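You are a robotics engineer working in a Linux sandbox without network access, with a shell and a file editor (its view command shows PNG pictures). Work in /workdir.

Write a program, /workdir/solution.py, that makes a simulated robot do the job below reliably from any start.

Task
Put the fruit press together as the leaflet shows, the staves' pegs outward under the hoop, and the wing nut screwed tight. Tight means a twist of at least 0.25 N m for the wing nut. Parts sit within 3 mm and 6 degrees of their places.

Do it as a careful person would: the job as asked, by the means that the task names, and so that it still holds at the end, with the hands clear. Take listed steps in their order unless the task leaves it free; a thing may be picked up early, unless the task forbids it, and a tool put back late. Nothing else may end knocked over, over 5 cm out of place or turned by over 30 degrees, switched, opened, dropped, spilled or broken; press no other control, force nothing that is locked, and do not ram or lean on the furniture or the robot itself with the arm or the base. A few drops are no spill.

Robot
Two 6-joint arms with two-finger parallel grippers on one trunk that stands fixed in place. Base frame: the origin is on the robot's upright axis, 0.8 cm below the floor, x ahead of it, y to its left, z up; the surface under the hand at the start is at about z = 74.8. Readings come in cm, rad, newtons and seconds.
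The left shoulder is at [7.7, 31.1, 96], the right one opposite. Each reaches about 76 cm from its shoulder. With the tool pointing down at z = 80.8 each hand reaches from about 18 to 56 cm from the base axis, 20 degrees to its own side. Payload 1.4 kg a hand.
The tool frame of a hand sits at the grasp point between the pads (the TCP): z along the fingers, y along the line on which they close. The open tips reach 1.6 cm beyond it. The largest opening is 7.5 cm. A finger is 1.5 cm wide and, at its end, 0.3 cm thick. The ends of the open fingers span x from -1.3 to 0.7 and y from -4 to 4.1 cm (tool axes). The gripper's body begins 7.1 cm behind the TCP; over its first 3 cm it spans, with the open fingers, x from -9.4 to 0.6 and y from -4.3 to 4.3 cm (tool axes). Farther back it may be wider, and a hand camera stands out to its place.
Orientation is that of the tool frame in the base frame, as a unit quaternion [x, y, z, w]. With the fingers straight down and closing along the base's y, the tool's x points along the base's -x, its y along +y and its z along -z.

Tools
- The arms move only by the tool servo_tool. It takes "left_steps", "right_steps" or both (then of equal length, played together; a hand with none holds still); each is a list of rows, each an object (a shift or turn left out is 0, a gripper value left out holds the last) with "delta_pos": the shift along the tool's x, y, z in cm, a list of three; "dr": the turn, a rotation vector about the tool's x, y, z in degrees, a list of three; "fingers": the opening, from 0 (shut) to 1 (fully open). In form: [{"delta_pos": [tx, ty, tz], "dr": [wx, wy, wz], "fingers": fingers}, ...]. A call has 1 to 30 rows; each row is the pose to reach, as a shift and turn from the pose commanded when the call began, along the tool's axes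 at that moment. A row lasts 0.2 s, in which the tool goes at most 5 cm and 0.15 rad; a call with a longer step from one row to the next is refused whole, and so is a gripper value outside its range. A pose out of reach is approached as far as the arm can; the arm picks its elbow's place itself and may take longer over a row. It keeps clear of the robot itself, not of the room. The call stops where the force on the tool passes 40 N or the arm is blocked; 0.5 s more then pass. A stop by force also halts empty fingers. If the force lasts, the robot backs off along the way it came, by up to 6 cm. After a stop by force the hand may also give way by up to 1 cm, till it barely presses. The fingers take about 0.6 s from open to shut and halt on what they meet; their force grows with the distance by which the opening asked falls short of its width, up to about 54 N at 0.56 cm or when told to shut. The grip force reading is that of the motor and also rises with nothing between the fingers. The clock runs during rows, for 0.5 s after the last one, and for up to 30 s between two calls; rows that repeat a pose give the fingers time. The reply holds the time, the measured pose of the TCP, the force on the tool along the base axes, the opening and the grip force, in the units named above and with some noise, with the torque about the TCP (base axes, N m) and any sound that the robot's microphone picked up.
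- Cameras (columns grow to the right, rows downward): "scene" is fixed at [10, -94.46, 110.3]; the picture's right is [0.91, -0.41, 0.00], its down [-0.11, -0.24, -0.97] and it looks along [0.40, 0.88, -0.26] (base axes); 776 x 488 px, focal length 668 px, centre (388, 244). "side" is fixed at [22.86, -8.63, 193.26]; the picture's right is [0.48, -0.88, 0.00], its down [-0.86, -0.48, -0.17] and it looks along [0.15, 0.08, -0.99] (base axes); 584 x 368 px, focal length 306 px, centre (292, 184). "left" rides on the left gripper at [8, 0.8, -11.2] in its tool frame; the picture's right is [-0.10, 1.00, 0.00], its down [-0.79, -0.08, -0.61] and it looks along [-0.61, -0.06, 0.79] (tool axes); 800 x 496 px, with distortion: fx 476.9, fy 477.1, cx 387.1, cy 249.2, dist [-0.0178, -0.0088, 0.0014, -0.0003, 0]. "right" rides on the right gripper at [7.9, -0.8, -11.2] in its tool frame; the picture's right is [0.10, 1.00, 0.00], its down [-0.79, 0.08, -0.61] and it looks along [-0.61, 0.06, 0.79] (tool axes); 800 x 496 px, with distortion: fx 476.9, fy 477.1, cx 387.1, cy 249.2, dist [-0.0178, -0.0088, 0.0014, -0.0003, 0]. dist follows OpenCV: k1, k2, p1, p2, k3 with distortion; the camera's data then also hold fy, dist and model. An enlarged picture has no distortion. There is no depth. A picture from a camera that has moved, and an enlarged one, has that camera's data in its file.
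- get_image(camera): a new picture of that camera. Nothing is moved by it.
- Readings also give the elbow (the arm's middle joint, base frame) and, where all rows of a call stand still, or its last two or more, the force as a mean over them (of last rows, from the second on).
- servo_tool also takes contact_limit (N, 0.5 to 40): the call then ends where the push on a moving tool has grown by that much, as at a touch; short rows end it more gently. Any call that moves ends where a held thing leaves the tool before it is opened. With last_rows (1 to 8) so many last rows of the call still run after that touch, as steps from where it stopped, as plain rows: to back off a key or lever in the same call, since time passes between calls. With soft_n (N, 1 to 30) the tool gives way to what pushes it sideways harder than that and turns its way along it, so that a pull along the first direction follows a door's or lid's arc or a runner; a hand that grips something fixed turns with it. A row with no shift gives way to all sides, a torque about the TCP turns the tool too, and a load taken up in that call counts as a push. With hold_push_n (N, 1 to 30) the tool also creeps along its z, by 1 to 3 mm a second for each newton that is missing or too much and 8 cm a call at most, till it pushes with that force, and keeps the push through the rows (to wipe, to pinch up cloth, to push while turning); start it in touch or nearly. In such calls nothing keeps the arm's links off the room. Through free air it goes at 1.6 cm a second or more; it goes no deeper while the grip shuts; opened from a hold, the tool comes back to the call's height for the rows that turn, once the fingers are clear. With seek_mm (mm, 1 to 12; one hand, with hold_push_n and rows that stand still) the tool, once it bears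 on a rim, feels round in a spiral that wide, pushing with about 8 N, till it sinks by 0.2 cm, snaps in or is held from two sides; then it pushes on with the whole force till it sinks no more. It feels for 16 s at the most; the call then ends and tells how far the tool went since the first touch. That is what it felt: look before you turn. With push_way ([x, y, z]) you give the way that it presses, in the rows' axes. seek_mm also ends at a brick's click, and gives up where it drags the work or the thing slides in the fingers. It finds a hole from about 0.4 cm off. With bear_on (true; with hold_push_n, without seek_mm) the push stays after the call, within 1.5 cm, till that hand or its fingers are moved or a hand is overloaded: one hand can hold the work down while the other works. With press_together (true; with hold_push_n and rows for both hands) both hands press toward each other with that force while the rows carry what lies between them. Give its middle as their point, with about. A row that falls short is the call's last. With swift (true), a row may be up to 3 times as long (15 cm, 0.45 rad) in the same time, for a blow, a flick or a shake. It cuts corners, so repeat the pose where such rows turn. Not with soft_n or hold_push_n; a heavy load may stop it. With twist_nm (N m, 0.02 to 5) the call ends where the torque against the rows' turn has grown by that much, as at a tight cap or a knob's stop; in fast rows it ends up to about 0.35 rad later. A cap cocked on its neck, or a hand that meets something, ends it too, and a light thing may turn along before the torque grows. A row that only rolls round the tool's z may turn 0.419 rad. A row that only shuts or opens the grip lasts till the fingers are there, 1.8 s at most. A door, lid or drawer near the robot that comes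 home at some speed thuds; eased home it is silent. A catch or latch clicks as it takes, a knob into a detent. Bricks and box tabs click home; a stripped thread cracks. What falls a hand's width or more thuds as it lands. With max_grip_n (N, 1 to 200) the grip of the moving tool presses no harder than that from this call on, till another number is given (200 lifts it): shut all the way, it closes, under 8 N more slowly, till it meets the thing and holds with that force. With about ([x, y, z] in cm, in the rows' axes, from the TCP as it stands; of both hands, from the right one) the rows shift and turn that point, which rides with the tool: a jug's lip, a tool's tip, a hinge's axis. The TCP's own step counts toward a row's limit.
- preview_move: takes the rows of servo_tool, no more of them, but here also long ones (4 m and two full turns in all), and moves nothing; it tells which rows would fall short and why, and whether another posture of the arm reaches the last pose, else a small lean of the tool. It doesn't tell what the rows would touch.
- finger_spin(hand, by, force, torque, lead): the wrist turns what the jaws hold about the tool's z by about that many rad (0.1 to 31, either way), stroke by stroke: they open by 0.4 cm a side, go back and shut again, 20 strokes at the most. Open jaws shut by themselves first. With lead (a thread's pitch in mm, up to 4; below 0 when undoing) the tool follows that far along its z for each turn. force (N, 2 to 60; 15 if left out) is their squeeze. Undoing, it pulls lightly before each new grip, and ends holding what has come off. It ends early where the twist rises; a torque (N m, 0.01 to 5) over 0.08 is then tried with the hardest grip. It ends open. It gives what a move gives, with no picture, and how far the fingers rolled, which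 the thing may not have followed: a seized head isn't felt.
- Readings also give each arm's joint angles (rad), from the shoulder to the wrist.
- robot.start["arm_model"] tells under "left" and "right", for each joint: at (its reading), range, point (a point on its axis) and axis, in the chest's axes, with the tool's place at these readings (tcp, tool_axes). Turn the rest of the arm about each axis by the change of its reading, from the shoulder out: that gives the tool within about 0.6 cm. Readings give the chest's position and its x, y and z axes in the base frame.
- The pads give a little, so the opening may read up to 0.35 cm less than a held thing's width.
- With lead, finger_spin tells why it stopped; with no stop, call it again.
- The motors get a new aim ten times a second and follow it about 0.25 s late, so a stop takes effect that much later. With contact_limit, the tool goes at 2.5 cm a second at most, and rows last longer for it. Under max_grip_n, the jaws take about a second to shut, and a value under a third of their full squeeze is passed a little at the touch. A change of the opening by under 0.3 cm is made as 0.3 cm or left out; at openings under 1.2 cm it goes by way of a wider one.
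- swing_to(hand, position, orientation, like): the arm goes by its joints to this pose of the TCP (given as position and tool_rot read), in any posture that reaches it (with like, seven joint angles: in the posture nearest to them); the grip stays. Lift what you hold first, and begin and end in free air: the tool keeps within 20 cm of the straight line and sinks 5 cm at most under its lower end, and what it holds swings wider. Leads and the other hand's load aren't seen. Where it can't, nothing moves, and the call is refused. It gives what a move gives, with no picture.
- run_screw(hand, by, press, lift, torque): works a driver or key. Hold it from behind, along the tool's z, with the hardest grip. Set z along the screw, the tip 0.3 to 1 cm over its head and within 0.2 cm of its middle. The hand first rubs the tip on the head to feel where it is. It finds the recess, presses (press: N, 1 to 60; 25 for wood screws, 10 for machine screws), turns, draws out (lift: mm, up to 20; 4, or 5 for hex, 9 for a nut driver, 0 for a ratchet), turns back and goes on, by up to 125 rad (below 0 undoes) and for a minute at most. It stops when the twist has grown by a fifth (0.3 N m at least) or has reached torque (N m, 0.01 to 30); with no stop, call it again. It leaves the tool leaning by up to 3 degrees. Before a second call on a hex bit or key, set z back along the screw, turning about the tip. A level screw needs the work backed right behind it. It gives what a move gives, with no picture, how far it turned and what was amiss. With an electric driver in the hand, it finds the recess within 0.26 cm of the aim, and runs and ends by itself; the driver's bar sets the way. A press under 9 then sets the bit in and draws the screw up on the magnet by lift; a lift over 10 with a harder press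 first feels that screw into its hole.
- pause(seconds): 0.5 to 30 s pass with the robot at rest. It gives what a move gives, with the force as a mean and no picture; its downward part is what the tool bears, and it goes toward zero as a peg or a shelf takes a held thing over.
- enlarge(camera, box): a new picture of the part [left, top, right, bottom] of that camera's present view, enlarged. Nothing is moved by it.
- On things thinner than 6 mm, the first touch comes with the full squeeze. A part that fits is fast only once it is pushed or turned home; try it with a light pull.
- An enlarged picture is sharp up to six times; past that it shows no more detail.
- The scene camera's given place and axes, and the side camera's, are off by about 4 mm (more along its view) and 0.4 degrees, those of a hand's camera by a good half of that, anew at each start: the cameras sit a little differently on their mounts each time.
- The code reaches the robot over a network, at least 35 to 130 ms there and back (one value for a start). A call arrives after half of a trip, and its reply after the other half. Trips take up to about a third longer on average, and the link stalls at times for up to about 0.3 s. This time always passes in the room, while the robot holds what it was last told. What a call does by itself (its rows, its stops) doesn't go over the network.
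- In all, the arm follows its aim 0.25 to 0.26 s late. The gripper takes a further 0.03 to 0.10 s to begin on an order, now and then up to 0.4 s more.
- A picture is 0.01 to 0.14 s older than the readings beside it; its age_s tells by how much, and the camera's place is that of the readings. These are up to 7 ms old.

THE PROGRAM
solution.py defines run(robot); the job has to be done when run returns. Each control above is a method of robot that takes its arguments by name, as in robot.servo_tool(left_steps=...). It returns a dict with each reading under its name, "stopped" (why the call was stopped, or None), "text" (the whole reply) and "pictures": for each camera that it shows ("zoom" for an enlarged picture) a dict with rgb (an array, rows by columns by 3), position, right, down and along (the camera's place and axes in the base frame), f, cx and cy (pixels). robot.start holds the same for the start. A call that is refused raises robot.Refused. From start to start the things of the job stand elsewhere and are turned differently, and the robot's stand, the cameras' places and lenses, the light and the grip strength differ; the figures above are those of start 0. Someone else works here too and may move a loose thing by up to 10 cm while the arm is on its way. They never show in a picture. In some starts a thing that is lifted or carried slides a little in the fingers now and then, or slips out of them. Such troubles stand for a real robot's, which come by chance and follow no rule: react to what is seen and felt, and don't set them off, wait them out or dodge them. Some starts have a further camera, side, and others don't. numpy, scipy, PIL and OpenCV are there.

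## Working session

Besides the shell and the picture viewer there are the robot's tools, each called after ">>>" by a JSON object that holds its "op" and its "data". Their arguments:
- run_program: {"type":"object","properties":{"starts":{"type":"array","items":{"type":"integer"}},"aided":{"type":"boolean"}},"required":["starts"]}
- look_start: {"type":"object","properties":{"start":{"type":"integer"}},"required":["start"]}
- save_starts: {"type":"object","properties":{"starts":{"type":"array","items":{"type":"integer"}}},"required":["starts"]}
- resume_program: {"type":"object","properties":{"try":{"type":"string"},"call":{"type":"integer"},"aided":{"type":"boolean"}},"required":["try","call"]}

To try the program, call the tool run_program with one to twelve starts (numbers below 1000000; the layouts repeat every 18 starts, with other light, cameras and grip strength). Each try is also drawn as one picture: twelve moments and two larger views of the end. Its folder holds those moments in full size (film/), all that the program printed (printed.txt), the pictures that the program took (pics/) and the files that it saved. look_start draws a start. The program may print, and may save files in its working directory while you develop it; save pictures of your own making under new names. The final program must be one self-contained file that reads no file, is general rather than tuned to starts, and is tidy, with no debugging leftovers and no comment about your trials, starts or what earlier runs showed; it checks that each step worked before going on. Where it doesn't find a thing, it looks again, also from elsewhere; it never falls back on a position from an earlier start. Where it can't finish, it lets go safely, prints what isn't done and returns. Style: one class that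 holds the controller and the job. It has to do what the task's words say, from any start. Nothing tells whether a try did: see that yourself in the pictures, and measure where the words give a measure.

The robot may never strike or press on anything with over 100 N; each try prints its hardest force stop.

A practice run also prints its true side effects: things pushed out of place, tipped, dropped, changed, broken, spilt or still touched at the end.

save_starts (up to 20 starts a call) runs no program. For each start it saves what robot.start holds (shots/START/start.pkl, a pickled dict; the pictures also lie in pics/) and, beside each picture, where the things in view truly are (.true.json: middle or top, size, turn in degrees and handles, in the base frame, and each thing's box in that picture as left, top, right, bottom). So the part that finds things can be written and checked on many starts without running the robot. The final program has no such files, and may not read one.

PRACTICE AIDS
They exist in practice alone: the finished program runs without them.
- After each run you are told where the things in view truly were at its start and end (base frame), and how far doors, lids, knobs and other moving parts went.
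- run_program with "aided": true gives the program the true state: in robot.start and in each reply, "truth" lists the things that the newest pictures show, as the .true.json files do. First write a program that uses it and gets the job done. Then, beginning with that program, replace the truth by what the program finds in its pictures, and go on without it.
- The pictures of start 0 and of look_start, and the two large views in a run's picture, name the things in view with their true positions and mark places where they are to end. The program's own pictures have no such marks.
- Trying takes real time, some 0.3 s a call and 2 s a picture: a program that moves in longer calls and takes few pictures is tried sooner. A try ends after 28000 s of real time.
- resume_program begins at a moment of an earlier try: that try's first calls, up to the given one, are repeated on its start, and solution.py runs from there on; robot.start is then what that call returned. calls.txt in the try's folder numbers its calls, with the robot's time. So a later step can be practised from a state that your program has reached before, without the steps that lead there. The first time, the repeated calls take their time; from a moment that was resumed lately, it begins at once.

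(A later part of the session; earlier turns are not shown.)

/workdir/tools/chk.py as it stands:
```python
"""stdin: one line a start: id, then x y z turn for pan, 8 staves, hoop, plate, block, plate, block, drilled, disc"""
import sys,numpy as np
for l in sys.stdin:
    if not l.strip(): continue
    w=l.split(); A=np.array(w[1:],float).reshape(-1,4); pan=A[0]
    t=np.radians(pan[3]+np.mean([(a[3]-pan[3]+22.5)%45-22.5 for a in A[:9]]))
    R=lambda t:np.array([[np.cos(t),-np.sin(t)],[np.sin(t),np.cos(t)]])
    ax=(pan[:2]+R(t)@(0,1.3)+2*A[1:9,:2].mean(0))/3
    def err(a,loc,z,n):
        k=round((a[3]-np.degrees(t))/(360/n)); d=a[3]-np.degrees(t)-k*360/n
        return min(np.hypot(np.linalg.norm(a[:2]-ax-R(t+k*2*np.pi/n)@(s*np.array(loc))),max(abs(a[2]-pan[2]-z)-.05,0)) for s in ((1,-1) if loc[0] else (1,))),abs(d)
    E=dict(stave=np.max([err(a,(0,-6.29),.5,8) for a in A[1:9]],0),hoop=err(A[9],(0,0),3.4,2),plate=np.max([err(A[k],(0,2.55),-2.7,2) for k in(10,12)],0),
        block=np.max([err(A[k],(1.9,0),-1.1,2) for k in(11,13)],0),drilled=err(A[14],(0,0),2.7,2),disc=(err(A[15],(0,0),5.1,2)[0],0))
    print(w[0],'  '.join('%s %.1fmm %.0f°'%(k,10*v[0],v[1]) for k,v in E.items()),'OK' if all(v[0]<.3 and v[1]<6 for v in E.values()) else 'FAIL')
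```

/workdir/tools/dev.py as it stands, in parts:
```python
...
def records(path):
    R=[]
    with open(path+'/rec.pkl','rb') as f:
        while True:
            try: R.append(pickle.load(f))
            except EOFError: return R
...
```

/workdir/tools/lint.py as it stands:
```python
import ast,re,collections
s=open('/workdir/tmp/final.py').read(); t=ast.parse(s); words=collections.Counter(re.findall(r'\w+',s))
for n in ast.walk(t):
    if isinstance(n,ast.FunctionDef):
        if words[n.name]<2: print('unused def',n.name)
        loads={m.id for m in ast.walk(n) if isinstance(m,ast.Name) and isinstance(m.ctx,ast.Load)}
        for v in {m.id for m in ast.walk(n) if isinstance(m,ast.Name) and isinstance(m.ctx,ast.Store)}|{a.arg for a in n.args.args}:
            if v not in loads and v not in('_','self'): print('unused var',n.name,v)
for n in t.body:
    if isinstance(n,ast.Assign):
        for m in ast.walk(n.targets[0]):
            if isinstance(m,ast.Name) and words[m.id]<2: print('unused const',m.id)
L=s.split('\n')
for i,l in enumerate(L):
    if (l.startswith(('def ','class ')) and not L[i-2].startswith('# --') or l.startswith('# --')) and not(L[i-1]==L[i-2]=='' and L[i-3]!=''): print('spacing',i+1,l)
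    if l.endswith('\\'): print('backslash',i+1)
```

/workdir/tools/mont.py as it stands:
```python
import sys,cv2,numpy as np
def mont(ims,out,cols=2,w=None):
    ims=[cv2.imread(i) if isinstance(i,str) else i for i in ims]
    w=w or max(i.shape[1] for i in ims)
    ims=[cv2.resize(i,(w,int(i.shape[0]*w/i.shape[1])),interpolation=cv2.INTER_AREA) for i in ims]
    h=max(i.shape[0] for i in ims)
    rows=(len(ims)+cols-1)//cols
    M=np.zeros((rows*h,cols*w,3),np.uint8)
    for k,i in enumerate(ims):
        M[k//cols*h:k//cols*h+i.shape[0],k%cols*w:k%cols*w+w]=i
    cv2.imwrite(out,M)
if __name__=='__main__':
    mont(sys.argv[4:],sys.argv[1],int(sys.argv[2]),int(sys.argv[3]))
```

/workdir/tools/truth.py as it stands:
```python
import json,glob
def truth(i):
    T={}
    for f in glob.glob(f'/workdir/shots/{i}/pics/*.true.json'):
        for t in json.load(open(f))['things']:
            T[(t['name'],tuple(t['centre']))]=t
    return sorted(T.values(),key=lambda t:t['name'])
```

```bash
cd /workdir; sed -n '694,704p' runs/067_start308/calls.txt | cut -c1-100; tail -2 runs/067_start308/calls.txt | cut -c1-100; grep TRUE runs/068_start308/log.txt | head -3; tail -8 runs/068_start308/log.txt | cut -c1-200
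```

```text
694 1096.7 s servo_tool
695 1098.9 s servo_tool
696 1099.0 s get_image
697 1099.1 s enlarge
698 1099.2 s enlarge
699 1104.5 s servo_tool
700 1104.5 s get_image
701 1107.2 s servo_tool
702 1108.6 s servo_tool
703 1110.2 s servo_tool
704 1111.6 s servo_tool
936 1516.1 s swing_to
937 1518.5 s servo_tool
[1098|701|0] TRUE pre[0. 0.][39.3, -9.5] bee[-2.    0.06][40.8, -7.6] bee[1.9  0.14][40.6, -11.5] dri[ 0.02 -0.1 ][40.5, -9.6] iro[-0.09 -0.  ][40.6, -9.5]
  File "solution.py", line 1790, in find_lost
    self.find_again(part)
    ~~~~~~~~~~~~~~~^^^^^^
  File "solution.py", line 1814, in find_again
    raise Stuck(f"a {kind.name} can't be found")
<run_path>.Stuck: a hoop can't be found

[1316|808|52] END real 1073 cpu 57
```

>>> {"op": "resume_program", "data": {"try": "067_start308", "call": 698, "aided": true}}

```text
start 308: the program ran to its end; ended at 1594 s after 283 calls; force stops 0; side effects: none; picture: runs/069_start308/film.png
truly, at the start (base frame, cm): press pan middle [44.9, -10.8, 82.0], turned -92.0 degrees; oak stave middle [47.5, 6.6, 79.5], turned -147.0 degrees; oak stave middle [26.2, 30.8, 79.5], turned -123.0 degrees; oak stave middle [33.6, 38.2, 79.5], turned 146.0 degrees; oak stave middle [29.9, -9.2, 79.5], turned 25.0 degrees; oak stave middle [28.0, 20.0, 79.5], turned 51.0 degrees; oak stave middle [46.6, 36.9, 79.5], turned -79.0 degrees; oak stave middle [29.7, 2.3, 79.5], turned -152.0 degrees; oak stave middle [58.0, 9.1, 79.5], turned 26.0 degrees; steel hoop middle [57.5, 24.3, 75.3], turned -86.0 degrees; half plate middle [29.9, -40.8, 76.3], turned -22.0 degrees; beech block middle [52.7, -46.6, 76.5], turned 84.0 degrees; half plate middle [30.2, -55.2, 76.3], turned 106.0 degrees; beech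 block middle [59.7, -18.3, 76.5], turned -23.0 degrees; drilled block middle [41.2, -54.6, 76.3], turned -34.0 degrees; iron disc middle [43.4, -30.4, 75.1], turned 128.0 degrees
truly, at the end (base frame, cm): press pan middle [39.3, -9.5, 82.0], turned -94.0 degrees; oak stave middle [41.3, -3.6, 82.7], turned 176.0 degrees; oak stave middle [45.6, -13.5, 82.9], turned 39.0 degrees; oak stave middle [37.6, -3.5, 82.5], turned -142.0 degrees; oak stave middle [46.5, -9.6, 82.7], turned 86.0 degrees; oak stave middle [40.5, -15.6, 82.7], turned -4.0 degrees; oak stave middle [36.4, -13.7, 82.7], turned -49.0 degrees; oak stave middle [45.4, -5.4, 82.5], turned 132.0 degrees; oak stave middle [34.2, -9.2, 82.5], turned -94.0 degrees; steel hoop middle [41.9, -10.0, 85.7], turned -93.0 degrees; half plate middle [43.2, -9.7, 79.3], turned -95.0 degrees; beech block middle [40.8, -7.6, 80.9], turned 86.0 degrees; half plate middle [38.1, -9.3, 79.3], turned 85.0 degrees; beech block middle [40.6, -11.5, 80.9], turned -94.0 degrees; drilled block middle [40.5, -9.6, 84.7], turned 86.0 degrees; iron disc middle [40.6, -9.5, 87.1], turned -147.0 degrees
resumed [array([-0.04,  0.02,  0.01]), array([ 0.19, -0.24,  0.1 ])]
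[1156|737|18] LOOK FOR hoop [40. -9.  3.] 2
[1168|745|27] LOOK FOR stave [ 35. -13.   2.] 9
[1593|983|98] nut [  0.01  -0.01  14.69  -0.27   0.13 -22.63] True
[1593|983|98] END real 1625 cpu 57
```

```bash
cd /workdir; grep TRUE runs/069_start308/log.txt | cut -c1-200; cat > tmp/u2.py <<'EOF'
from dev import *
R=records('runs/069_start308')
for i in (1,):
    T=R[i][2]['truth']; T=T.get('things',T) if isinstance(T,dict) else T
    print(R[i][0],R[i][2].get('t'),[(t['name'][:5],t['centre']) for t in T if t['name'] in('oak stave','steel hoop')])
EOF
./py tmp/u2.py; grep "tighten" runs/069_start308/log.txt | tail -8 | cut -c1-140
```

```text
[1098|701|0] TRUE pre[0. 0.][39.3, -9.5] bee[-2.    0.06][40.8, -7.6] bee[1.9  0.14][40.6, -11.5] dri[ 0.02 -0.1 ][40.5, -9.6] iro[-0.09 -0.  ][40.6, -9.5]
get_image None [('oak s', [41.2, -3.7, 82.6]), ('oak s', [45.3, -13.6, 83.1]), ('oak s', [37.6, -3.4, 82.4]), ('oak s', [46.5, -9.6, 82.7]), ('oak s', [40.2, -15.6, 82.5]), ('oak s', [36.1, -13.5, 82.5]), ('oak s', [45.3, -5.4, 82.5]), ('oak s', [34.1, -9.2, 82.5]), ('steel', [41.6, -10.2, 86.1])]
[1527|942|87]   tighten -0.57 0.044 [-3.6, -3.1, -2.9] [-0.28, 0.4, 0.1] 2.66
[1528|943|87]   tighten -0.546 0.038 [-4.1, -4.2, -3.6] [-0.14, 0.37, 0.1] 2.66
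[1530|944|87]   tighten -0.526 0.036 [-4.8, -4.3, -3.3] [-0.08, 0.34, 0.08] 2.66
[1583|973|95]   tighten -0.085 0.017 [1.4, 0.8, -0.6] [-0.05, 0.01, 0.14] 2.66
[1585|974|95]   tighten -0.085 0.035 [3.0, 1.5, -0.1] [-0.15, -0.06, 0.19] 2.66
[1586|975|95]   tighten -0.085 0.053 [3.0, 1.9, 2.0] [-0.04, 0.14, 0.36] 2.66
[1587|976|95]   tighten -0.084 0.07 [0.9, 0.1, 1.8] [0.06, 0.12, 0.46] 2.66
[1588|977|95]   tighten -0.082 0.087 [2.1, -0.7, 2.1] [0.2, 0.17, 0.61] 2.66
```

```bash
cd /workdir; ./res; ./build final; cp solution.py tmp/final.py; python3 tools/lint.py; grep -c "DEV\|self.note\|self.keep\|self.debug\|open(" solution.py; rm -f runs/066_*/rec.pkl runs/068_*/rec.pkl runs/069_*/rec.pkl; md5sum solution.py
```

```text
2723 lines
2591 lines
unused def __init__
0
0c15a79308804ad61551653c6e5daa25  solution.py
```

>>> {"op": "run_program", "data": {"starts": [309,310,311,312,313,314,315,316,317,318,319,320]}}

```text
start 309: the program ran to its end; ended at 1414 s after 903 calls; force stops 0; side effects: none; picture: runs/070_start309/film.png
truly, at the start (base frame, cm): press pan middle [47.8, 4.8, 81.6], turned -92.0 degrees; oak stave middle [59.7, 52.4, 79.1], turned 10.0 degrees; oak stave middle [30.1, 53.8, 79.1], turned -41.0 degrees; oak stave middle [30.1, -3.5, 79.1], turned -10.0 degrees; oak stave middle [29.5, 10.6, 79.1], turned -139.0 degrees; oak stave middle [41.8, 44.5, 79.5], turned -92.0 degrees; oak stave middle [39.4, 52.6, 79.1], turned 94.0 degrees; oak stave middle [67.7, 4.9, 79.1], turned -100.0 degrees; oak stave middle [28.2, 23.6, 79.1], turned 161.0 degrees; steel hoop middle [59.9, 33.8, 74.9], turned -32.0 degrees; half plate middle [41.8, -14.1, 75.9], turned 51.0 degrees; beech block middle [52.5, -34.4, 76.1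], turned 170.0 degrees; half plate middle [35.4, -37.3, 75.9], turned 48.0 degrees; beech block middle [54.8, -10.6, 76.1], turned 166.0 degrees; drilled block middle [64.4, -23.9, 75.9], turned 15.0 degrees; iron disc middle [66.5, -13.1, 74.7], turned -132.0 degrees
truly, at the end (base frame, cm): press pan middle [38.3, 10.4, 81.6], turned -58.0 degrees; oak stave middle [33.1, 12.5, 82.1], turned -103.0 degrees; oak stave middle [40.8, 17.2, 82.1], turned 167.0 degrees; oak stave middle [34.0, 7.7, 82.1], turned -58.0 degrees; oak stave middle [45.4, 9.6, 82.1], turned 77.0 degrees; oak stave middle [44.7, 14.3, 82.1], turned 122.0 degrees; oak stave middle [37.9, 5.0, 82.1], turned -13.0 degrees; oak stave middle [36.0, 16.3, 82.1], turned -148.0 degrees; oak stave middle [42.7, 5.7, 82.1], turned 32.0 degrees; steel hoop middle [39.3, 11.1, 85.1], turned -58.0 degrees; half plate middle [37.3, 9.7, 78.9], turned 122.0 degrees; beech block middle [40.5, 9.5, 80.5], turned 122.0 degrees; half plate middle [41.6, 12.4, 78.9], turned -58.0 degrees; beech block middle [38.4, 12.6, 80.5], turned -58.0 degrees; drilled block middle [39.5, 11.0, 84.3], turned 122.0 degrees; iron disc middle [39.3, 11.1, 86.7], turned -41.0 degrees
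The press is put together and tight.

start 310: the program ran to its end; ended at 1596 s after 999 calls; force stops 0; side effects: none; picture: runs/070_start310/film.png
truly, at the start (base frame, cm): press pan middle [41.8, -4.9, 80.5], turned 95.0 degrees; oak stave middle [34.8, 41.6, 78.0], turned -97.0 degrees; oak stave middle [25.1, 29.7, 78.0], turned -154.0 degrees; oak stave middle [23.4, 14.6, 78.0], turned -34.0 degrees; oak stave middle [26.1, -11.1, 78.0], turned -28.0 degrees; oak stave middle [58.1, 14.3, 78.0], turned 161.0 degrees; oak stave middle [62.2, -4.1, 78.0], turned -56.0 degrees; oak stave middle [24.8, 1.7, 78.0], turned -80.0 degrees; oak stave middle [23.8, 20.4, 78.0], turned -83.0 degrees; steel hoop middle [50.9, 30.6, 73.8], turned 140.0 degrees; half plate middle [31.5, -34.8, 74.8], turned 106.0 degrees; beech block middle [60.2, -16.1, 75.0], turned -69.0 degrees; half plate middle [41.2, -52.5, 74.8], turned 121.0 degrees; beech block middle [36.7, -19.9, 75.0], turned -121.0 degrees; drilled block middle [47.4, -20.7, 74.8], turned 148.0 degrees; iron disc middle [25.3, -23.1, 73.6], turned -179.0 degrees
truly, at the end (base frame, cm): press pan middle [39.1, -7.5, 80.5], turned 73.0 degrees; oak stave middle [40.8, -12.7, 81.0], turned 28.0 degrees; oak stave middle [31.8, -5.4, 81.0], turned -107.0 degrees; oak stave middle [43.3, -4.2, 81.0], turned 119.0 degrees; oak stave middle [43.9, -8.9, 81.0], turned 74.0 degrees; oak stave middle [36.0, -13.2, 81.0], turned -17.0 degrees; oak stave middle [32.3, -10.2, 81.0], turned -62.0 degrees; oak stave middle [39.6, -1.3, 81.1], turned 164.0 degrees; oak stave middle [34.9, -1.6, 81.0], turned -153.0 degrees; steel hoop middle [37.7, -7.2, 84.0], turned 73.0 degrees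; half plate middle [35.4, -6.4, 77.8], turned 73.0 degrees; beech block middle [38.4, -5.2, 79.4], turned -107.0 degrees; half plate middle [40.4, -7.8, 77.8], turned -107.0 degrees; beech block middle [37.3, -8.9, 79.4], turned 73.0 degrees; drilled block middle [37.8, -7.2, 83.2], turned -107.0 degrees; iron disc middle [37.9, -7.1, 85.6], turned -174.0 degrees
The press is put together and tight.

start 311: the program ran to its end; ended at 1393 s after 898 calls; force stops 0; side effects: none; picture: runs/070_start311/film.png
truly, at the start (base frame, cm): press pan middle [47.2, -8.0, 80.9], turned -82.0 degrees; oak stave middle [29.2, 40.3, 78.4], turned -7.0 degrees; oak stave middle [30.3, 0.0, 78.4], turned -64.0 degrees; oak stave middle [28.2, 6.2, 78.4], turned -90.0 degrees; oak stave middle [23.3, 30.6, 78.4], turned 121.0 degrees; oak stave middle [51.8, 35.3, 78.4], turned 21.0 degrees; oak stave middle [24.3, 13.4, 78.4], turned 151.0 degrees; oak stave middle [53.8, 5.8, 78.4], turned 21.0 degrees; oak stave middle [31.4, -16.6, 78.4], turned -81.0 degrees; steel hoop middle [53.5, 20.4, 74.2], turned -95.0 degrees; half plate middle [37.5, -28.7, 75.2], turned 64.0 degrees; beech block middle [48.9, -37.5, 75.4], turned -25.0 degrees; half plate middle [33.9, -42.0, 75.2], turned 73.0 degrees; beech block middle [42.7, -53.7, 75.4], turned 27.0 degrees; drilled block middle [53.6, -24.2, 75.2], turned -6.0 degrees; iron disc middle [64.0, -25.9, 74.0], turned -103.0 degrees
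truly, at the end (base frame, cm): press pan middle [37.6, -3.8, 80.9], turned -61.0 degrees; oak stave middle [32.6, -1.3, 81.4], turned -106.0 degrees; oak stave middle [37.1, -9.2, 81.4], turned -16.0 degrees; oak stave middle [40.4, 2.6, 81.5], turned 164.0 degrees; oak stave middle [35.7, 2.4, 81.4], turned -151.0 degrees; oak stave middle [33.3, -6.2, 81.4], turned -61.0 degrees; oak stave middle [44.7, -4.8, 81.4], turned 74.0 degrees; oak stave middle [41.8, -8.6, 81.4], turned 29.0 degrees; oak stave middle [44.2, -0.1, 81.4], turned 119.0 degrees; steel hoop middle [38.7, -3.1, 84.4], turned -61.0 degrees; half plate middle [40.9, -1.9, 78.2], turned -61.0 degrees; beech block middle [37.8, -1.4, 79.8], turned -61.0 degrees; half plate middle [36.6, -4.3, 78.2], turned 119.0 degrees; beech block middle [39.7, -4.8, 79.8], turned 119.0 degrees; drilled block middle [38.6, -3.1, 83.6], turned 119.0 degrees; iron disc middle [38.7, -3.0, 86.0], turned 15.0 degrees
The press is put together and tight.

start 312: the program ran to its end; ended at 1432 s after 943 calls; force stops 0; side effects: none; picture: runs/070_start312/film.png
truly, at the start (base frame, cm): press pan middle [35.0, -1.5, 80.5], turned -17.0 degrees; oak stave middle [24.1, 22.1, 78.0], turned 81.0 degrees; oak stave middle [38.3, 46.0, 78.0], turned -40.0 degrees; oak stave middle [57.5, 4.0, 78.0], turned -78.0 degrees; oak stave middle [27.3, 32.5, 78.0], turned -51.0 degrees; oak stave middle [53.6, 20.1, 78.0], turned 132.0 degrees; oak stave middle [52.1, 11.2, 78.0], turned 118.0 degrees; oak stave middle [60.0, 14.9, 78.0], turned 46.0 degrees; oak stave middle [45.8, 18.7, 78.0], turned -130.0 degrees; steel hoop middle [56.6, 37.8, 73.8], turned -99.0 degrees; half plate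 middle [56.1, -7.0, 74.8], turned 39.0 degrees; beech block middle [31.7, -19.3, 75.0], turned 59.0 degrees; half plate middle [33.5, -35.5, 74.8], turned -61.0 degrees; beech block middle [51.3, -17.9, 75.0], turned -130.0 degrees; drilled block middle [47.0, -42.5, 74.8], turned -33.0 degrees; iron disc middle [60.3, -18.8, 73.6], turned 169.0 degrees
truly, at the end (base frame, cm): press pan middle [33.0, -1.0, 80.5], turned -15.0 degrees; oak stave middle [38.8, 3.4, 81.0], turned 120.0 degrees; oak stave middle [27.9, -3.0, 81.0], turned -60.0 degrees; oak stave middle [30.2, 5.7, 81.0], turned -150.0 degrees; oak stave middle [31.7, -5.9, 81.0], turned -15.0 degrees; oak stave middle [39.4, -1.5, 81.0], turned 76.0 degrees; oak stave middle [35.0, 6.3, 81.0], turned 164.0 degrees; oak stave middle [27.3, 1.9, 81.0], turned -105.0 degrees; oak stave middle [36.4, -5.3, 81.0], turned 30.0 degrees; steel hoop middle [33.3, 0.2, 84.0], turned -15.0 degrees; half plate middle [32.7, -2.2, 77.8], turned 165.0 degrees; beech block middle [35.2, -0.2, 79.4], turned 165.0 degrees; half plate middle [34.1, 2.8, 77.8], turned -15.0 degrees; beech block middle [31.5, 0.6, 79.4], turned -15.0 degrees; drilled block middle [33.3, 0.2, 83.2], turned -16.0 degrees; iron disc middle [33.3, 0.2, 85.6], turned 157.0 degrees
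The press is put together and tight.

start 313: the program ran to its end; ended at 1399 s after 894 calls; force stops 0; side effects: none; picture: runs/070_start313/film.png
truly, at the start (base frame, cm): press pan middle [43.7, -7.4, 81.5], turned 9.0 degrees; oak stave middle [26.5, 31.0, 79.0], turned -37.0 degrees; oak stave middle [39.8, 8.7, 79.0], turned 50.0 degrees; oak stave middle [28.3, -2.6, 79.0], turned 89.0 degrees; oak stave middle [51.2, 8.2, 79.0], turned 17.0 degrees; oak stave middle [25.7, 12.1, 79.0], turned -179.0 degrees; oak stave middle [62.5, -5.1, 79.0], turned 29.0 degrees; oak stave middle [44.3, 46.0, 79.0], turned 58.0 degrees; oak stave middle [61.3, 1.5, 79.0], turned 77.0 degrees; steel hoop middle [58.7, 28.0, 74.8], turned -3.0 degrees; half plate middle [41.9, -31.7, 75.8], turned 93.0 degrees; beech block middle [33.6, -38.2, 76.0], turned -88.0 degrees; half plate middle [34.4, -50.0, 75.8], turned 116.0 degrees; beech block middle [49.2, -50.6, 76.0], turned 23.0 degrees; drilled block middle [50.2, -37.2, 75.8], turned 105.0 degrees; iron disc middle [60.7, -35.6, 74.6], turned -138.0 degrees
truly, at the end (base frame, cm): press pan middle [39.9, -7.9, 81.5], turned 5.0 degrees; oak stave middle [33.5, -7.2, 82.0], turned -85.0 degrees; oak stave middle [46.0, -6.0, 82.0], turned 96.0 degrees; oak stave middle [43.8, -1.8, 82.0], turned 142.0 degrees; oak stave middle [34.9, -2.6, 82.0], turned -130.0 degrees; oak stave middle [39.2, -0.3, 82.0], turned -174.0 degrees; oak stave middle [44.6, -10.6, 82.0], turned 51.0 degrees; oak stave middle [35.8, -11.4, 82.0], turned -40.0 degrees; oak stave middle [40.3, -12.8, 82.0], turned 6.0 degrees; steel hoop middle [39.7, -6.6, 84.9], turned 7.0 degrees; half plate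 middle [39.9, -9.2, 78.8], turned -175.0 degrees; beech block middle [41.8, -6.4, 80.4], turned 5.0 degrees; half plate middle [39.4, -4.0, 78.8], turned 5.0 degrees; beech block middle [37.8, -6.7, 80.4], turned 5.0 degrees; drilled block middle [39.8, -6.5, 84.2], turned -175.0 degrees; iron disc middle [39.7, -6.6, 86.6], turned -142.0 degrees
The press is put together and tight.

start 314: the program ran to its end; ended at 1509 s after 940 calls; force stops 0; side effects: none; picture: runs/070_start314/film.png
truly, at the start (base frame, cm): press pan middle [46.3, 0.9, 81.2], turned -87.0 degrees; oak stave middle [56.7, 16.9, 78.7], turned -84.0 degrees; oak stave middle [66.1, 25.1, 78.7], turned -40.0 degrees; oak stave middle [28.9, 29.1, 78.7], turned 109.0 degrees; oak stave middle [30.8, 8.3, 78.7], turned 173.0 degrees; oak stave middle [47.4, 15.9, 78.7], turned -40.0 degrees; oak stave middle [72.1, 31.0, 78.7], turned -96.0 degrees; oak stave middle [34.1, 51.1, 78.7], turned 154.0 degrees; oak stave middle [38.8, 17.7, 78.7], turned 163.0 degrees; steel hoop middle [49.3, 37.2, 74.5], turned 110.0 degrees; half plate middle [28.1, -2.2, 75.5], turned 131.0 degrees; beech block middle [39.6, -18.9, 75.7], turned 168.0 degrees; half plate middle [38.3, -34.8, 75.5], turned -87.0 degrees; beech block middle [61.6, -2.4, 75.7], turned 2.0 degrees; drilled block middle [52.9, -18.3, 75.5], turned -71.0 degrees; iron disc middle [58.4, -37.6, 74.3], turned 8.0 degrees
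truly, at the end (base frame, cm): press pan middle [38.5, -4.9, 81.2], turned -115.0 degrees; oak stave middle [41.7, -11.3, 81.7], turned 19.0 degrees; oak stave middle [33.8, -7.5, 81.7], turned -70.0 degrees; oak stave middle [45.3, -8.1, 81.7], turned 65.0 degrees; oak stave middle [45.5, -3.3, 81.7], turned 110.0 degrees; oak stave middle [37.0, -11.1, 81.7], turned -24.0 degrees; oak stave middle [34.0, -2.8, 81.7], turned -115.0 degrees; oak stave middle [37.5, 0.5, 81.7], turned -160.0 degrees; oak stave middle [42.3, 0.2, 81.7], turned 155.0 degrees; steel hoop middle [39.7, -5.3, 84.7], turned -117.0 degrees; half plate middle [37.3, -4.2, 78.5], turned 65.0 degrees; beech block middle [40.5, -3.7, 80.1], turned 64.0 degrees; half plate middle [42.0, -6.5, 78.5], turned -115.0 degrees; beech block middle [38.8, -7.0, 80.1], turned 65.0 degrees; drilled block middle [39.7, -5.3, 83.9], turned 65.0 degrees; iron disc middle [39.6, -5.4, 86.3], turned 87.0 degrees
The press is put together and tight.

start 315: the program ran to its end; ended at 1451 s after 918 calls; force stops 0; side effects: none; picture: runs/070_start315/film.png
truly, at the start (base frame, cm): press pan middle [47.6, -7.5, 80.7], turned -82.0 degrees; oak stave middle [27.6, 2.1, 78.2], turned 81.0 degrees; oak stave middle [56.0, 7.6, 78.2], turned -1.0 degrees; oak stave middle [57.5, 18.6, 78.2], turned 90.0 degrees; oak stave middle [47.9, 15.2, 78.2], turned 88.0 degrees; oak stave middle [40.2, 43.4, 78.2], turned -146.0 degrees; oak stave middle [25.0, 36.6, 78.2], turned -161.0 degrees; oak stave middle [26.7, 8.5, 78.2], turned 37.0 degrees; oak stave middle [41.0, 37.8, 78.2], turned -36.0 degrees; steel hoop middle [54.0, 33.9, 74.0], turned 101.0 degrees; half plate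 middle [31.4, -28.4, 75.0], turned 107.0 degrees; beech block middle [40.1, -30.7, 75.2], turned 170.0 degrees; half plate middle [43.3, -50.5, 75.0], turned -45.0 degrees; beech block middle [29.1, -10.6, 75.2], turned -161.0 degrees; drilled block middle [51.4, -24.3, 75.0], turned 180.0 degrees; iron disc middle [56.9, -33.3, 73.8], turned 15.0 degrees
truly, at the end (base frame, cm): press pan middle [36.0, -7.7, 80.7], turned -99.0 degrees; oak stave middle [43.5, -8.9, 81.2], turned 81.0 degrees; oak stave middle [36.3, -14.2, 81.2], turned -9.0 degrees; oak stave middle [33.7, -2.8, 81.2], turned -145.0 degrees; oak stave middle [31.1, -7.0, 81.2], turned -100.0 degrees; oak stave middle [38.3, -1.8, 81.2], turned 172.0 degrees; oak stave middle [41.0, -13.0, 81.2], turned 36.0 degrees; oak stave middle [42.4, -4.3, 81.2], turned 126.0 degrees; oak stave middle [32.2, -11.6, 81.2], turned -54.0 degrees; steel hoop middle [37.2, -8.0, 84.1], turned 80.0 degrees; half plate middle [34.9, -7.5, 78.0], turned 81.0 degrees; beech block middle [37.1, -9.8, 79.6], turned 81.0 degrees; half plate middle [39.8, -8.2, 78.0], turned -99.0 degrees; beech block middle [37.7, -6.0, 79.6], turned 80.0 degrees; drilled block middle [37.3, -7.9, 83.4], turned -99.0 degrees; iron disc middle [37.4, -7.9, 85.8], turned 88.0 degrees
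The press is put together and tight.

start 316: the program ran to its end; ended at 1435 s after 923 calls; force stops 0; side effects: none; picture: runs/070_start316/film.png
truly, at the start (base frame, cm): press pan middle [34.2, -2.6, 81.4], turned -177.0 degrees; oak stave middle [28.2, 44.9, 78.9], turned 176.0 degrees; oak stave middle [45.2, 44.3, 78.9], turned 104.0 degrees; oak stave middle [47.4, 5.9, 78.9], turned -52.0 degrees; oak stave middle [24.1, 24.8, 78.9], turned 8.0 degrees; oak stave middle [37.5, 49.9, 78.9], turned 98.0 degrees; oak stave middle [60.2, 7.3, 78.9], turned -53.0 degrees; oak stave middle [25.1, 37.5, 78.9], turned 72.0 degrees; oak stave middle [21.2, 30.1, 78.9], turned -128.0 degrees; steel hoop middle [50.9, 22.8, 74.7], turned -102.0 degrees; half plate middle [33.8, -28.8, 75.7], turned -33.0 degrees; beech block middle [54.9, -15.3, 75.9], turned -20.0 degrees; half plate middle [33.5, -42.5, 75.7], turned -40.0 degrees; beech block middle [54.5, -5.8, 75.9], turned -53.0 degrees; drilled block middle [41.0, -18.5, 75.7], turned 19.0 degrees; iron disc middle [52.6, -30.8, 74.5], turned -91.0 degrees
truly, at the end (base frame, cm): press pan middle [34.2, -2.6, 81.4], turned -177.0 degrees; oak stave middle [40.5, -3.5, 81.9], turned 93.0 degrees; oak stave middle [33.9, 2.4, 81.9], turned -177.0 degrees; oak stave middle [34.7, -10.1, 81.9], turned 4.0 degrees; oak stave middle [39.0, -8.0, 81.9], turned 49.0 degrees; oak stave middle [28.1, -4.2, 81.9], turned -87.0 degrees; oak stave middle [29.6, 0.3, 81.9], turned -132.0 degrees; oak stave middle [30.2, -8.6, 81.9], turned -42.0 degrees; oak stave middle [38.5, 0.8, 81.9], turned 138.0 degrees; steel hoop middle [34.2, -3.9, 84.9], turned 3.0 degrees; half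 plate middle [34.2, -1.3, 78.7], turned 3.0 degrees; beech block middle [36.3, -3.8, 80.3], turned 3.0 degrees; half plate middle [34.5, -6.3, 78.7], turned -177.0 degrees; beech block middle [32.4, -4.0, 80.3], turned 3.0 degrees; drilled block middle [34.4, -4.0, 84.1], turned 3.0 degrees; iron disc middle [34.2, -3.9, 86.5], turned -82.0 degrees
The press is put together and tight.

start 317: the program ran to its end; ended at 1748 s after 1080 calls; force stops 0; side effects: none; picture: runs/070_start317/film.png
truly, at the start (base frame, cm): press pan middle [47.1, -8.6, 81.9], turned -11.0 degrees; oak stave middle [28.4, 40.1, 79.4], turned 54.0 degrees; oak stave middle [67.3, 4.6, 79.4], turned -93.0 degrees; oak stave middle [31.0, 7.0, 79.4], turned -38.0 degrees; oak stave middle [49.6, 46.0, 79.4], turned -85.0 degrees; oak stave middle [44.0, 42.9, 79.4], turned 109.0 degrees; oak stave middle [27.6, 33.0, 79.4], turned -44.0 degrees; oak stave middle [36.6, 49.0, 79.4], turned 166.0 degrees; oak stave middle [62.4, 0.6, 79.4], turned 122.0 degrees; steel hoop middle [57.3, 26.5, 75.2], turned -179.0 degrees; half plate middle [45.2, -32.2, 76.2], turned 3.0 degrees; beech block middle [70.4, -9.4, 76.4], turned 153.0 degrees; half plate middle [34.1, -36.0, 76.2], turned 91.0 degrees; beech block middle [43.8, -54.6, 76.4], turned -100.0 degrees; drilled block middle [72.6, -25.5, 76.2], turned 89.0 degrees; iron disc middle [66.3, -44.9, 75.0], turned -149.0 degrees
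truly, at the end (base frame, cm): press pan middle [39.3, -8.2, 81.9], turned -13.0 degrees; oak stave middle [34.3, -10.2, 82.4], turned -58.0 degrees; oak stave middle [33.6, -5.5, 82.4], turned -104.0 degrees; oak stave middle [41.1, -0.9, 82.4], turned 167.0 degrees; oak stave middle [36.3, -1.6, 82.4], turned -148.0 degrees; oak stave middle [45.7, -8.4, 82.4], turned 77.0 degrees; oak stave middle [38.2, -13.0, 82.4], turned -14.0 degrees; oak stave middle [44.9, -3.6, 82.4], turned 122.0 degrees; oak stave middle [42.9, -12.3, 82.4], turned 31.0 degrees; steel hoop middle [39.7, -7.1, 85.3], turned 165.0 degrees; half plate middle [40.3, -4.4, 79.2], turned -13.0 degrees; beech block middle [37.8, -6.5, 80.8], turned 167.0 degrees; half plate middle [39.0, -9.4, 79.2], turned 167.0 degrees; beech block middle [41.5, -7.4, 80.8], turned -13.0 degrees; drilled block middle [39.6, -6.9, 84.6], turned -14.0 degrees; iron disc middle [39.6, -6.9, 87.0], turned -141.0 degrees
The press is put together and tight.

start 318: the program ran to its end; ended at 1572 s after 1056 calls; force stops 0; side effects: none; picture: runs/070_start318/film.png
truly, at the start (base frame, cm): press pan middle [38.9, -9.4, 82.0], turned -2.0 degrees; oak stave middle [26.5, 21.7, 79.5], turned 148.0 degrees; oak stave middle [40.3, 41.8, 79.5], turned -52.0 degrees; oak stave middle [54.7, 35.9, 79.5], turned 131.0 degrees; oak stave middle [47.5, 5.4, 79.5], turned 162.0 degrees; oak stave middle [25.8, 7.3, 79.5], turned 69.0 degrees; oak stave middle [31.9, 40.1, 79.5], turned 104.0 degrees; oak stave middle [56.2, 3.6, 79.5], turned 129.0 degrees; oak stave middle [65.5, 0.3, 79.5], turned -5.0 degrees; steel hoop middle [55.2, 17.2, 75.3], turned 5.0 degrees; half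 plate middle [31.5, -30.8, 76.3], turned 56.0 degrees; beech block middle [48.6, -46.9, 76.5], turned 2.0 degrees; half plate middle [40.6, -50.0, 76.3], turned -85.0 degrees; beech block middle [35.1, -40.3, 76.5], turned 70.0 degrees; drilled block middle [47.2, -30.0, 76.3], turned 86.0 degrees; iron disc middle [56.6, -54.7, 75.1], turned 67.0 degrees
truly, at the end (base frame, cm): press pan middle [32.7, -16.6, 82.0], turned -6.0 degrees; oak stave middle [36.8, -20.2, 82.5], turned 39.0 degrees; oak stave middle [39.1, -16.0, 82.5], turned 85.0 degrees; oak stave middle [32.2, -21.5, 82.5], turned -5.0 degrees; oak stave middle [33.6, -9.1, 82.5], turned 173.0 degrees; oak stave middle [37.7, -11.3, 82.5], turned 129.0 degrees; oak stave middle [26.6, -14.6, 82.5], turned -96.0 degrees; oak stave middle [28.9, -10.4, 82.5], turned -141.0 degrees; oak stave middle [28.0, -19.2, 82.5], turned -51.0 degrees; steel hoop middle [32.8, -15.3, 85.4], turned -7.0 degrees; half plate middle [32.6, -17.8, 79.3], turned 174.0 degrees; beech block middle [31.0, -15.2, 80.9], turned 174.0 degrees; half plate middle [33.1, -12.7, 79.3], turned -6.0 degrees; beech block middle [34.7, -15.6, 80.9], turned 174.0 degrees; drilled block middle [32.8, -15.4, 84.6], turned -6.0 degrees; iron disc middle [33.0, -15.3, 87.0], turned 103.0 degrees
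Not done: half plate.

start 319: the program ran to its end; ended at 1730 s after 1057 calls; force stops 0; side effects: none; picture: runs/070_start319/film.png
truly, at the start (base frame, cm): press pan middle [49.5, 9.2, 81.6], turned -87.0 degrees; oak stave middle [28.6, 31.6, 79.1], turned 177.0 degrees; oak stave middle [46.5, 31.4, 79.1], turned -55.0 degrees; oak stave middle [39.3, 22.6, 79.1], turned -85.0 degrees; oak stave middle [34.4, 9.6, 79.1], turned 28.0 degrees; oak stave middle [56.4, 25.2, 79.1], turned -92.0 degrees; oak stave middle [49.9, 22.9, 79.1], turned -53.0 degrees; oak stave middle [45.3, 48.5, 79.1], turned 75.0 degrees; oak stave middle [27.4, 37.3, 79.1], turned -70.0 degrees; steel hoop middle [64.5, 42.9, 74.9], turned 52.0 degrees; half plate middle [34.0, -1.2, 75.9], turned 77.0 degrees; beech block middle [67.1, -9.1, 76.1], turned -147.0 degrees; half plate middle [70.0, -31.3, 75.9], turned -42.0 degrees; beech block middle [37.7, -13.7, 76.1], turned 58.0 degrees; drilled block middle [39.0, -29.4, 75.9], turned -79.0 degrees; iron disc middle [46.5, -17.9, 74.7], turned 5.0 degrees
truly, at the end (base frame, cm): press pan middle [35.6, 2.2, 81.6], turned -72.0 degrees; oak stave middle [39.6, 8.3, 82.1], turned 153.0 degrees; oak stave middle [38.8, -3.3, 82.1], turned 18.0 degrees; oak stave middle [34.8, 8.6, 82.1], turned -162.0 degrees; oak stave middle [42.4, -0.2, 82.1], turned 64.0 degrees; oak stave middle [31.1, 5.4, 82.1], turned -117.0 degrees; oak stave middle [30.8, 0.6, 82.1], turned -72.0 degrees; oak stave middle [33.9, -3.0, 82.1], turned -27.0 degrees; oak stave middle [42.8, 4.5, 82.1], turned 109.0 degrees; steel hoop middle [36.8, 2.6, 85.0], turned -72.0 degrees; half plate middle [34.5, 1.8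, 78.9], turned 108.0 degrees; beech block middle [36.2, 4.3, 80.5], turned -72.0 degrees; half plate middle [39.2, 3.3, 78.9], turned -72.0 degrees; beech block middle [37.4, 0.7, 80.5], turned 109.0 degrees; drilled block middle [36.7, 2.5, 84.3], turned -72.0 degrees; iron disc middle [36.8, 2.7, 86.7], turned 88.0 degrees
The press is put together and tight.

start 320: the program ran to its end; ended at 1560 s after 985 calls; force stops 0; side effects: none; picture: runs/070_start320/film.png
truly, at the start (base frame, cm): press pan middle [42.1, 5.0, 81.2], turned 100.0 degrees; oak stave middle [33.5, 49.0, 78.7], turned 178.0 degrees; oak stave middle [40.3, 19.3, 78.7], turned 51.0 degrees; oak stave middle [39.3, 50.9, 78.7], turned 63.0 degrees; oak stave middle [24.7, 18.8, 78.7], turned -25.0 degrees; oak stave middle [23.0, 39.0, 78.7], turned -89.0 degrees; oak stave middle [35.6, 35.9, 79.1], turned -83.0 degrees; oak stave middle [58.1, 7.2, 78.7], turned -8.0 degrees; oak stave middle [27.4, 48.6, 78.7], turned -166.0 degrees; steel hoop middle [50.2, 37.2, 74.5], turned 95.0 degrees; half plate middle [34.0, -19.1, 75.5], turned 95.0 degrees; beech block middle [59.2, -24.4, 75.7], turned -12.0 degrees; half plate middle [48.7, -28.7, 75.5], turned -31.0 degrees; beech block middle [55.8, -38.2, 75.7], turned -113.0 degrees; drilled block middle [45.1, -41.4, 75.5], turned 29.0 degrees; iron disc middle [59.6, -12.1, 74.3], turned -99.0 degrees
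truly, at the end (base frame, cm): press pan middle [35.9, 1.3, 81.2], turned 101.0 degrees; oak stave middle [40.8, 2.2, 81.7], turned 101.0 degrees; oak stave middle [31.1, -4.2, 81.7], turned -34.0 degrees; oak stave middle [35.8, -5.1, 81.7], turned 11.0 degrees; oak stave middle [39.8, -2.5, 81.7], turned 56.0 degrees; oak stave middle [33.4, 7.1, 81.7], turned -169.0 degrees; oak stave middle [28.4, -0.2, 81.7], turned -78.0 degrees; oak stave middle [29.4, 4.6, 81.7], turned -124.0 degrees; oak stave middle [38.1, 6.3, 81.7], turned 146.0 degrees; steel hoop middle [34.6, 1.2, 84.7], turned -77.0 degrees; half plate middle [32.2, 0.4, 78.5], turned 101.0 degrees; beech block middle [35.0, -0.8, 80.1], turned 101.0 degrees; half plate middle [37.1, 1.4, 78.5], turned -79.0 degrees; beech block middle [34.2, 3.0, 80.1], turned -79.0 degrees; drilled block middle [34.6, 1.0, 83.9], turned 102.0 degrees; iron disc middle [34.6, 1.1, 86.3], turned -40.0 degrees
The press is put together and tight.
```

```bash
cd /workdir; md5sum solution.py; python3 tools/chk.py <<'EOF'
309 38.3 10.4 81.6 -58 33.1 12.5 82.1 -103 40.8 17.2 82.1 167 34.0 7.7 82.1 -58 45.4 9.6 82.1 77 44.7 14.3 82.1 122 37.9 5.0 82.1 -13 36.0 16.3 82.1 -148 42.7 5.7 82.1 32 39.3 11.1 85.1 -58 37.3 9.7 78.9 122 40.5 9.5 80.5 122 41.6 12.4 78.9 -58 38.4 12.6 80.5 -58 39.5 11.0 84.3 122 39.3 11.1 86.7 -41
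310 39.1 -7.5 80.5 73 40.8 -12.7 81.0 28 31.8 -5.4 81.0 -107 43.3 -4.2 81.0 119 43.9 -8.9 81.0 74 36.0 -13.2 81.0 -17 32.3 -10.2 81.0 -62 39.6 -1.3 81.1 164 34.9 -1.6 81.0 -153 37.7 -7.2 84.0 73 35.4 -6.4 77.8 73 38.4 -5.2 79.4 -107 40.4 -7.8 77.8 -107 37.3 -8.9 79.4 73 37.8 -7.2 83.2 -107 37.9 -7.1 85.6 -174
311 37.6 -3.8 80.9 -61 32.6 -1.3 81.4 -106 37.1 -9.2 81.4 -16 40.4 2.6 81.5 164 35.7 2.4 81.4 -151 33.3 -6.2 81.4 -61 44.7 -4.8 81.4 74 41.8 -8.6 81.4 29 44.2 -0.1 81.4 119 38.7 -3.1 84.4 -61 40.9 -1.9 78.2 -61 37.8 -1.4 79.8 -61 36.6 -4.3 78.2 119 39.7 -4.8 79.8 119 38.6 -3.1 83.6 119 38.7 -3.0 86.0 15
312 33.0 -1.0 80.5 -15 38.8 3.4 81.0 120 27.9 -3.0 81.0 -60 30.2 5.7 81.0 -150 31.7 -5.9 81.0 -15 39.4 -1.5 81.0 76 35.0 6.3 81.0 164 27.3 1.9 81.0 -105 36.4 -5.3 81.0 30 33.3 0.2 84.0 -15 32.7 -2.2 77.8 165 35.2 -0.2 79.4 165 34.1 2.8 77.8 -15 31.5 0.6 79.4 -15 33.3 0.2 83.2 -16 33.3 0.2 85.6 157
313 39.9 -7.9 81.5 5 33.5 -7.2 82.0 -85 46.0 -6.0 82.0 96 43.8 -1.8 82.0 142 34.9 -2.6 82.0 -130 39.2 -0.3 82.0 -174 44.6 -10.6 82.0 51 35.8 -11.4 82.0 -40 40.3 -12.8 82.0 6 39.7 -6.6 84.9 7 39.9 -9.2 78.8 -175 41.8 -6.4 80.4 5 39.4 -4.0 78.8 5 37.8 -6.7 80.4 5 39.8 -6.5 84.2 -175 39.7 -6.6 86.6 -142
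314 38.5 -4.9 81.2 -115 41.7 -11.3 81.7 19 33.8 -7.5 81.7 -70 45.3 -8.1 81.7 65 45.5 -3.3 81.7 110 37.0 -11.1 81.7 -24 34.0 -2.8 81.7 -115 37.5 0.5 81.7 -160 42.3 0.2 81.7 155 39.7 -5.3 84.7 -117 37.3 -4.2 78.5 65 40.5 -3.7 80.1 64 42.0 -6.5 78.5 -115 38.8 -7.0 80.1 65 39.7 -5.3 83.9 65 39.6 -5.4 86.3 87
315 36.0 -7.7 80.7 -99 43.5 -8.9 81.2 81 36.3 -14.2 81.2 -9 33.7 -2.8 81.2 -145 31.1 -7.0 81.2 -100 38.3 -1.8 81.2 172 41.0 -13.0 81.2 36 42.4 -4.3 81.2 126 32.2 -11.6 81.2 -54 37.2 -8.0 84.1 80 34.9 -7.5 78.0 81 37.1 -9.8 79.6 81 39.8 -8.2 78.0 -99 37.7 -6.0 79.6 80 37.3 -7.9 83.4 -99 37.4 -7.9 85.8 88
316 34.2 -2.6 81.4 -177 40.5 -3.5 81.9 93 33.9 2.4 81.9 -177 34.7 -10.1 81.9 4 39.0 -8.0 81.9 49 28.1 -4.2 81.9 -87 29.6 0.3 81.9 -132 30.2 -8.6 81.9 -42 38.5 0.8 81.9 138 34.2 -3.9 84.9 3 34.2 -1.3 78.7 3 36.3 -3.8 80.3 3 34.5 -6.3 78.7 -177 32.4 -4.0 80.3 3 34.4 -4.0 84.1 3 34.2 -3.9 86.5 -82
317 39.3 -8.2 81.9 -13 34.3 -10.2 82.4 -58 33.6 -5.5 82.4 -104 41.1 -0.9 82.4 167 36.3 -1.6 82.4 -148 45.7 -8.4 82.4 77 38.2 -13.0 82.4 -14 44.9 -3.6 82.4 122 42.9 -12.3 82.4 31 39.7 -7.1 85.3 165 40.3 -4.4 79.2 -13 37.8 -6.5 80.8 167 39.0 -9.4 79.2 167 41.5 -7.4 80.8 -13 39.6 -6.9 84.6 -14 39.6 -6.9 87.0 -141
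318 32.7 -16.6 82.0 -6 36.8 -20.2 82.5 39 39.1 -16.0 82.5 85 32.2 -21.5 82.5 -5 33.6 -9.1 82.5 173 37.7 -11.3 82.5 129 26.6 -14.6 82.5 -96 28.9 -10.4 82.5 -141 28.0 -19.2 82.5 -51 32.8 -15.3 85.4 -7 32.6 -17.8 79.3 174 31.0 -15.2 80.9 174 33.1 -12.7 79.3 -6 34.7 -15.6 80.9 174 32.8 -15.4 84.6 -6 33.0 -15.3 87.0 103
319 35.6 2.2 81.6 -72 39.6 8.3 82.1 153 38.8 -3.3 82.1 18 34.8 8.6 82.1 -162 42.4 -0.2 82.1 64 31.1 5.4 82.1 -117 30.8 0.6 82.1 -72 33.9 -3.0 82.1 -27 42.8 4.5 82.1 109 36.8 2.6 85.0 -72 34.5 1.8 78.9 108 36.2 4.3 80.5 -72 39.2 3.3 78.9 -72 37.4 0.7 80.5 109 36.7 2.5 84.3 -72 36.8 2.7 86.7 88
320 35.9 1.3 81.2 101 40.8 2.2 81.7 101 31.1 -4.2 81.7 -34 35.8 -5.1 81.7 11 39.8 -2.5 81.7 56 33.4 7.1 81.7 -169 28.4 -0.2 81.7 -78 29.4 4.6 81.7 -124 38.1 6.3 81.7 146 34.6 1.2 84.7 -77 32.2 0.4 78.5 101 35.0 -0.8 80.1 101 37.1 1.4 78.5 -79 34.2 3.0 80.1 -79 34.6 1.0 83.9 102 34.6 1.1 86.3 -40
EOF
ls runs/070_start318; ls runs/070_start318/pics | tail -8; tail -5 runs/070_start318/calls.txt
```

```text
0c15a79308804ad61551653c6e5daa25  solution.py
309 stave 1.3mm 0°  hoop 0.8mm 0°  plate 1.1mm 0°  block 1.5mm 0°  drilled 1.6mm 0°  disc 0.7mm 0° OK
310 stave 1.7mm 1°  hoop 1.5mm 0°  plate 1.6mm 0°  block 1.5mm 0°  drilled 0.5mm 0°  disc 0.9mm 0° OK
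311 stave 3.0mm 0°  hoop 0.8mm 0°  plate 1.4mm 0°  block 1.0mm 0°  drilled 1.4mm 0°  disc 1.6mm 0° FAIL
312 stave 1.1mm 1°  hoop 0.7mm 0°  plate 1.6mm 0°  block 1.1mm 0°  drilled 0.4mm 1°  disc 0.4mm 0° OK
313 stave 1.0mm 1°  hoop 0.7mm 1°  plate 1.4mm 1°  block 1.4mm 1°  drilled 1.0mm 1°  disc 0.7mm 0° OK
314 stave 1.1mm 1°  hoop 1.5mm 2°  plate 1.6mm 0°  block 1.6mm 1°  drilled 1.4mm 0°  disc 0.6mm 0° OK
315 stave 0.9mm 1°  hoop 1.2mm 1°  plate 1.4mm 0°  block 1.1mm 1°  drilled 0.4mm 0°  disc 1.0mm 0° OK
316 stave 1.0mm 1°  hoop 1.1mm 0°  plate 1.3mm 0°  block 1.1mm 0°  drilled 1.6mm 0°  disc 1.0mm 0° OK
317 stave 1.0mm 1°  hoop 1.8mm 2°  plate 1.1mm 0°  block 0.4mm 0°  drilled 0.4mm 1°  disc 0.4mm 0° OK
318 stave 1.2mm 1°  hoop 0.5mm 1°  plate 0.6mm 0°  block 1.2mm 0°  drilled 1.3mm 0°  disc 1.6mm 0° OK
319 stave 0.9mm 1°  hoop 0.1mm 0°  plate 1.3mm 0°  block 1.2mm 1°  drilled 1.5mm 0°  disc 0.9mm 0° OK
320 stave 1.1mm 1°  hoop 1.7mm 2°  plate 1.7mm 0°  block 1.1mm 0°  drilled 0.3mm 1°  disc 0.7mm 0° OK
calls.txt
film
film.png
pics
printed.txt
solution.py
988_right.json
988_right.png
996_right.json
996_right.png
997_zoom.json
997_zoom.png
998_zoom.json
998_zoom.png
1052 1566.9 s get_image
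1053 1567.0 s enlarge
1054 1567.1 s enlarge
1055 1568.2 s swing_to
1056 1572.1 s servo_tool
```

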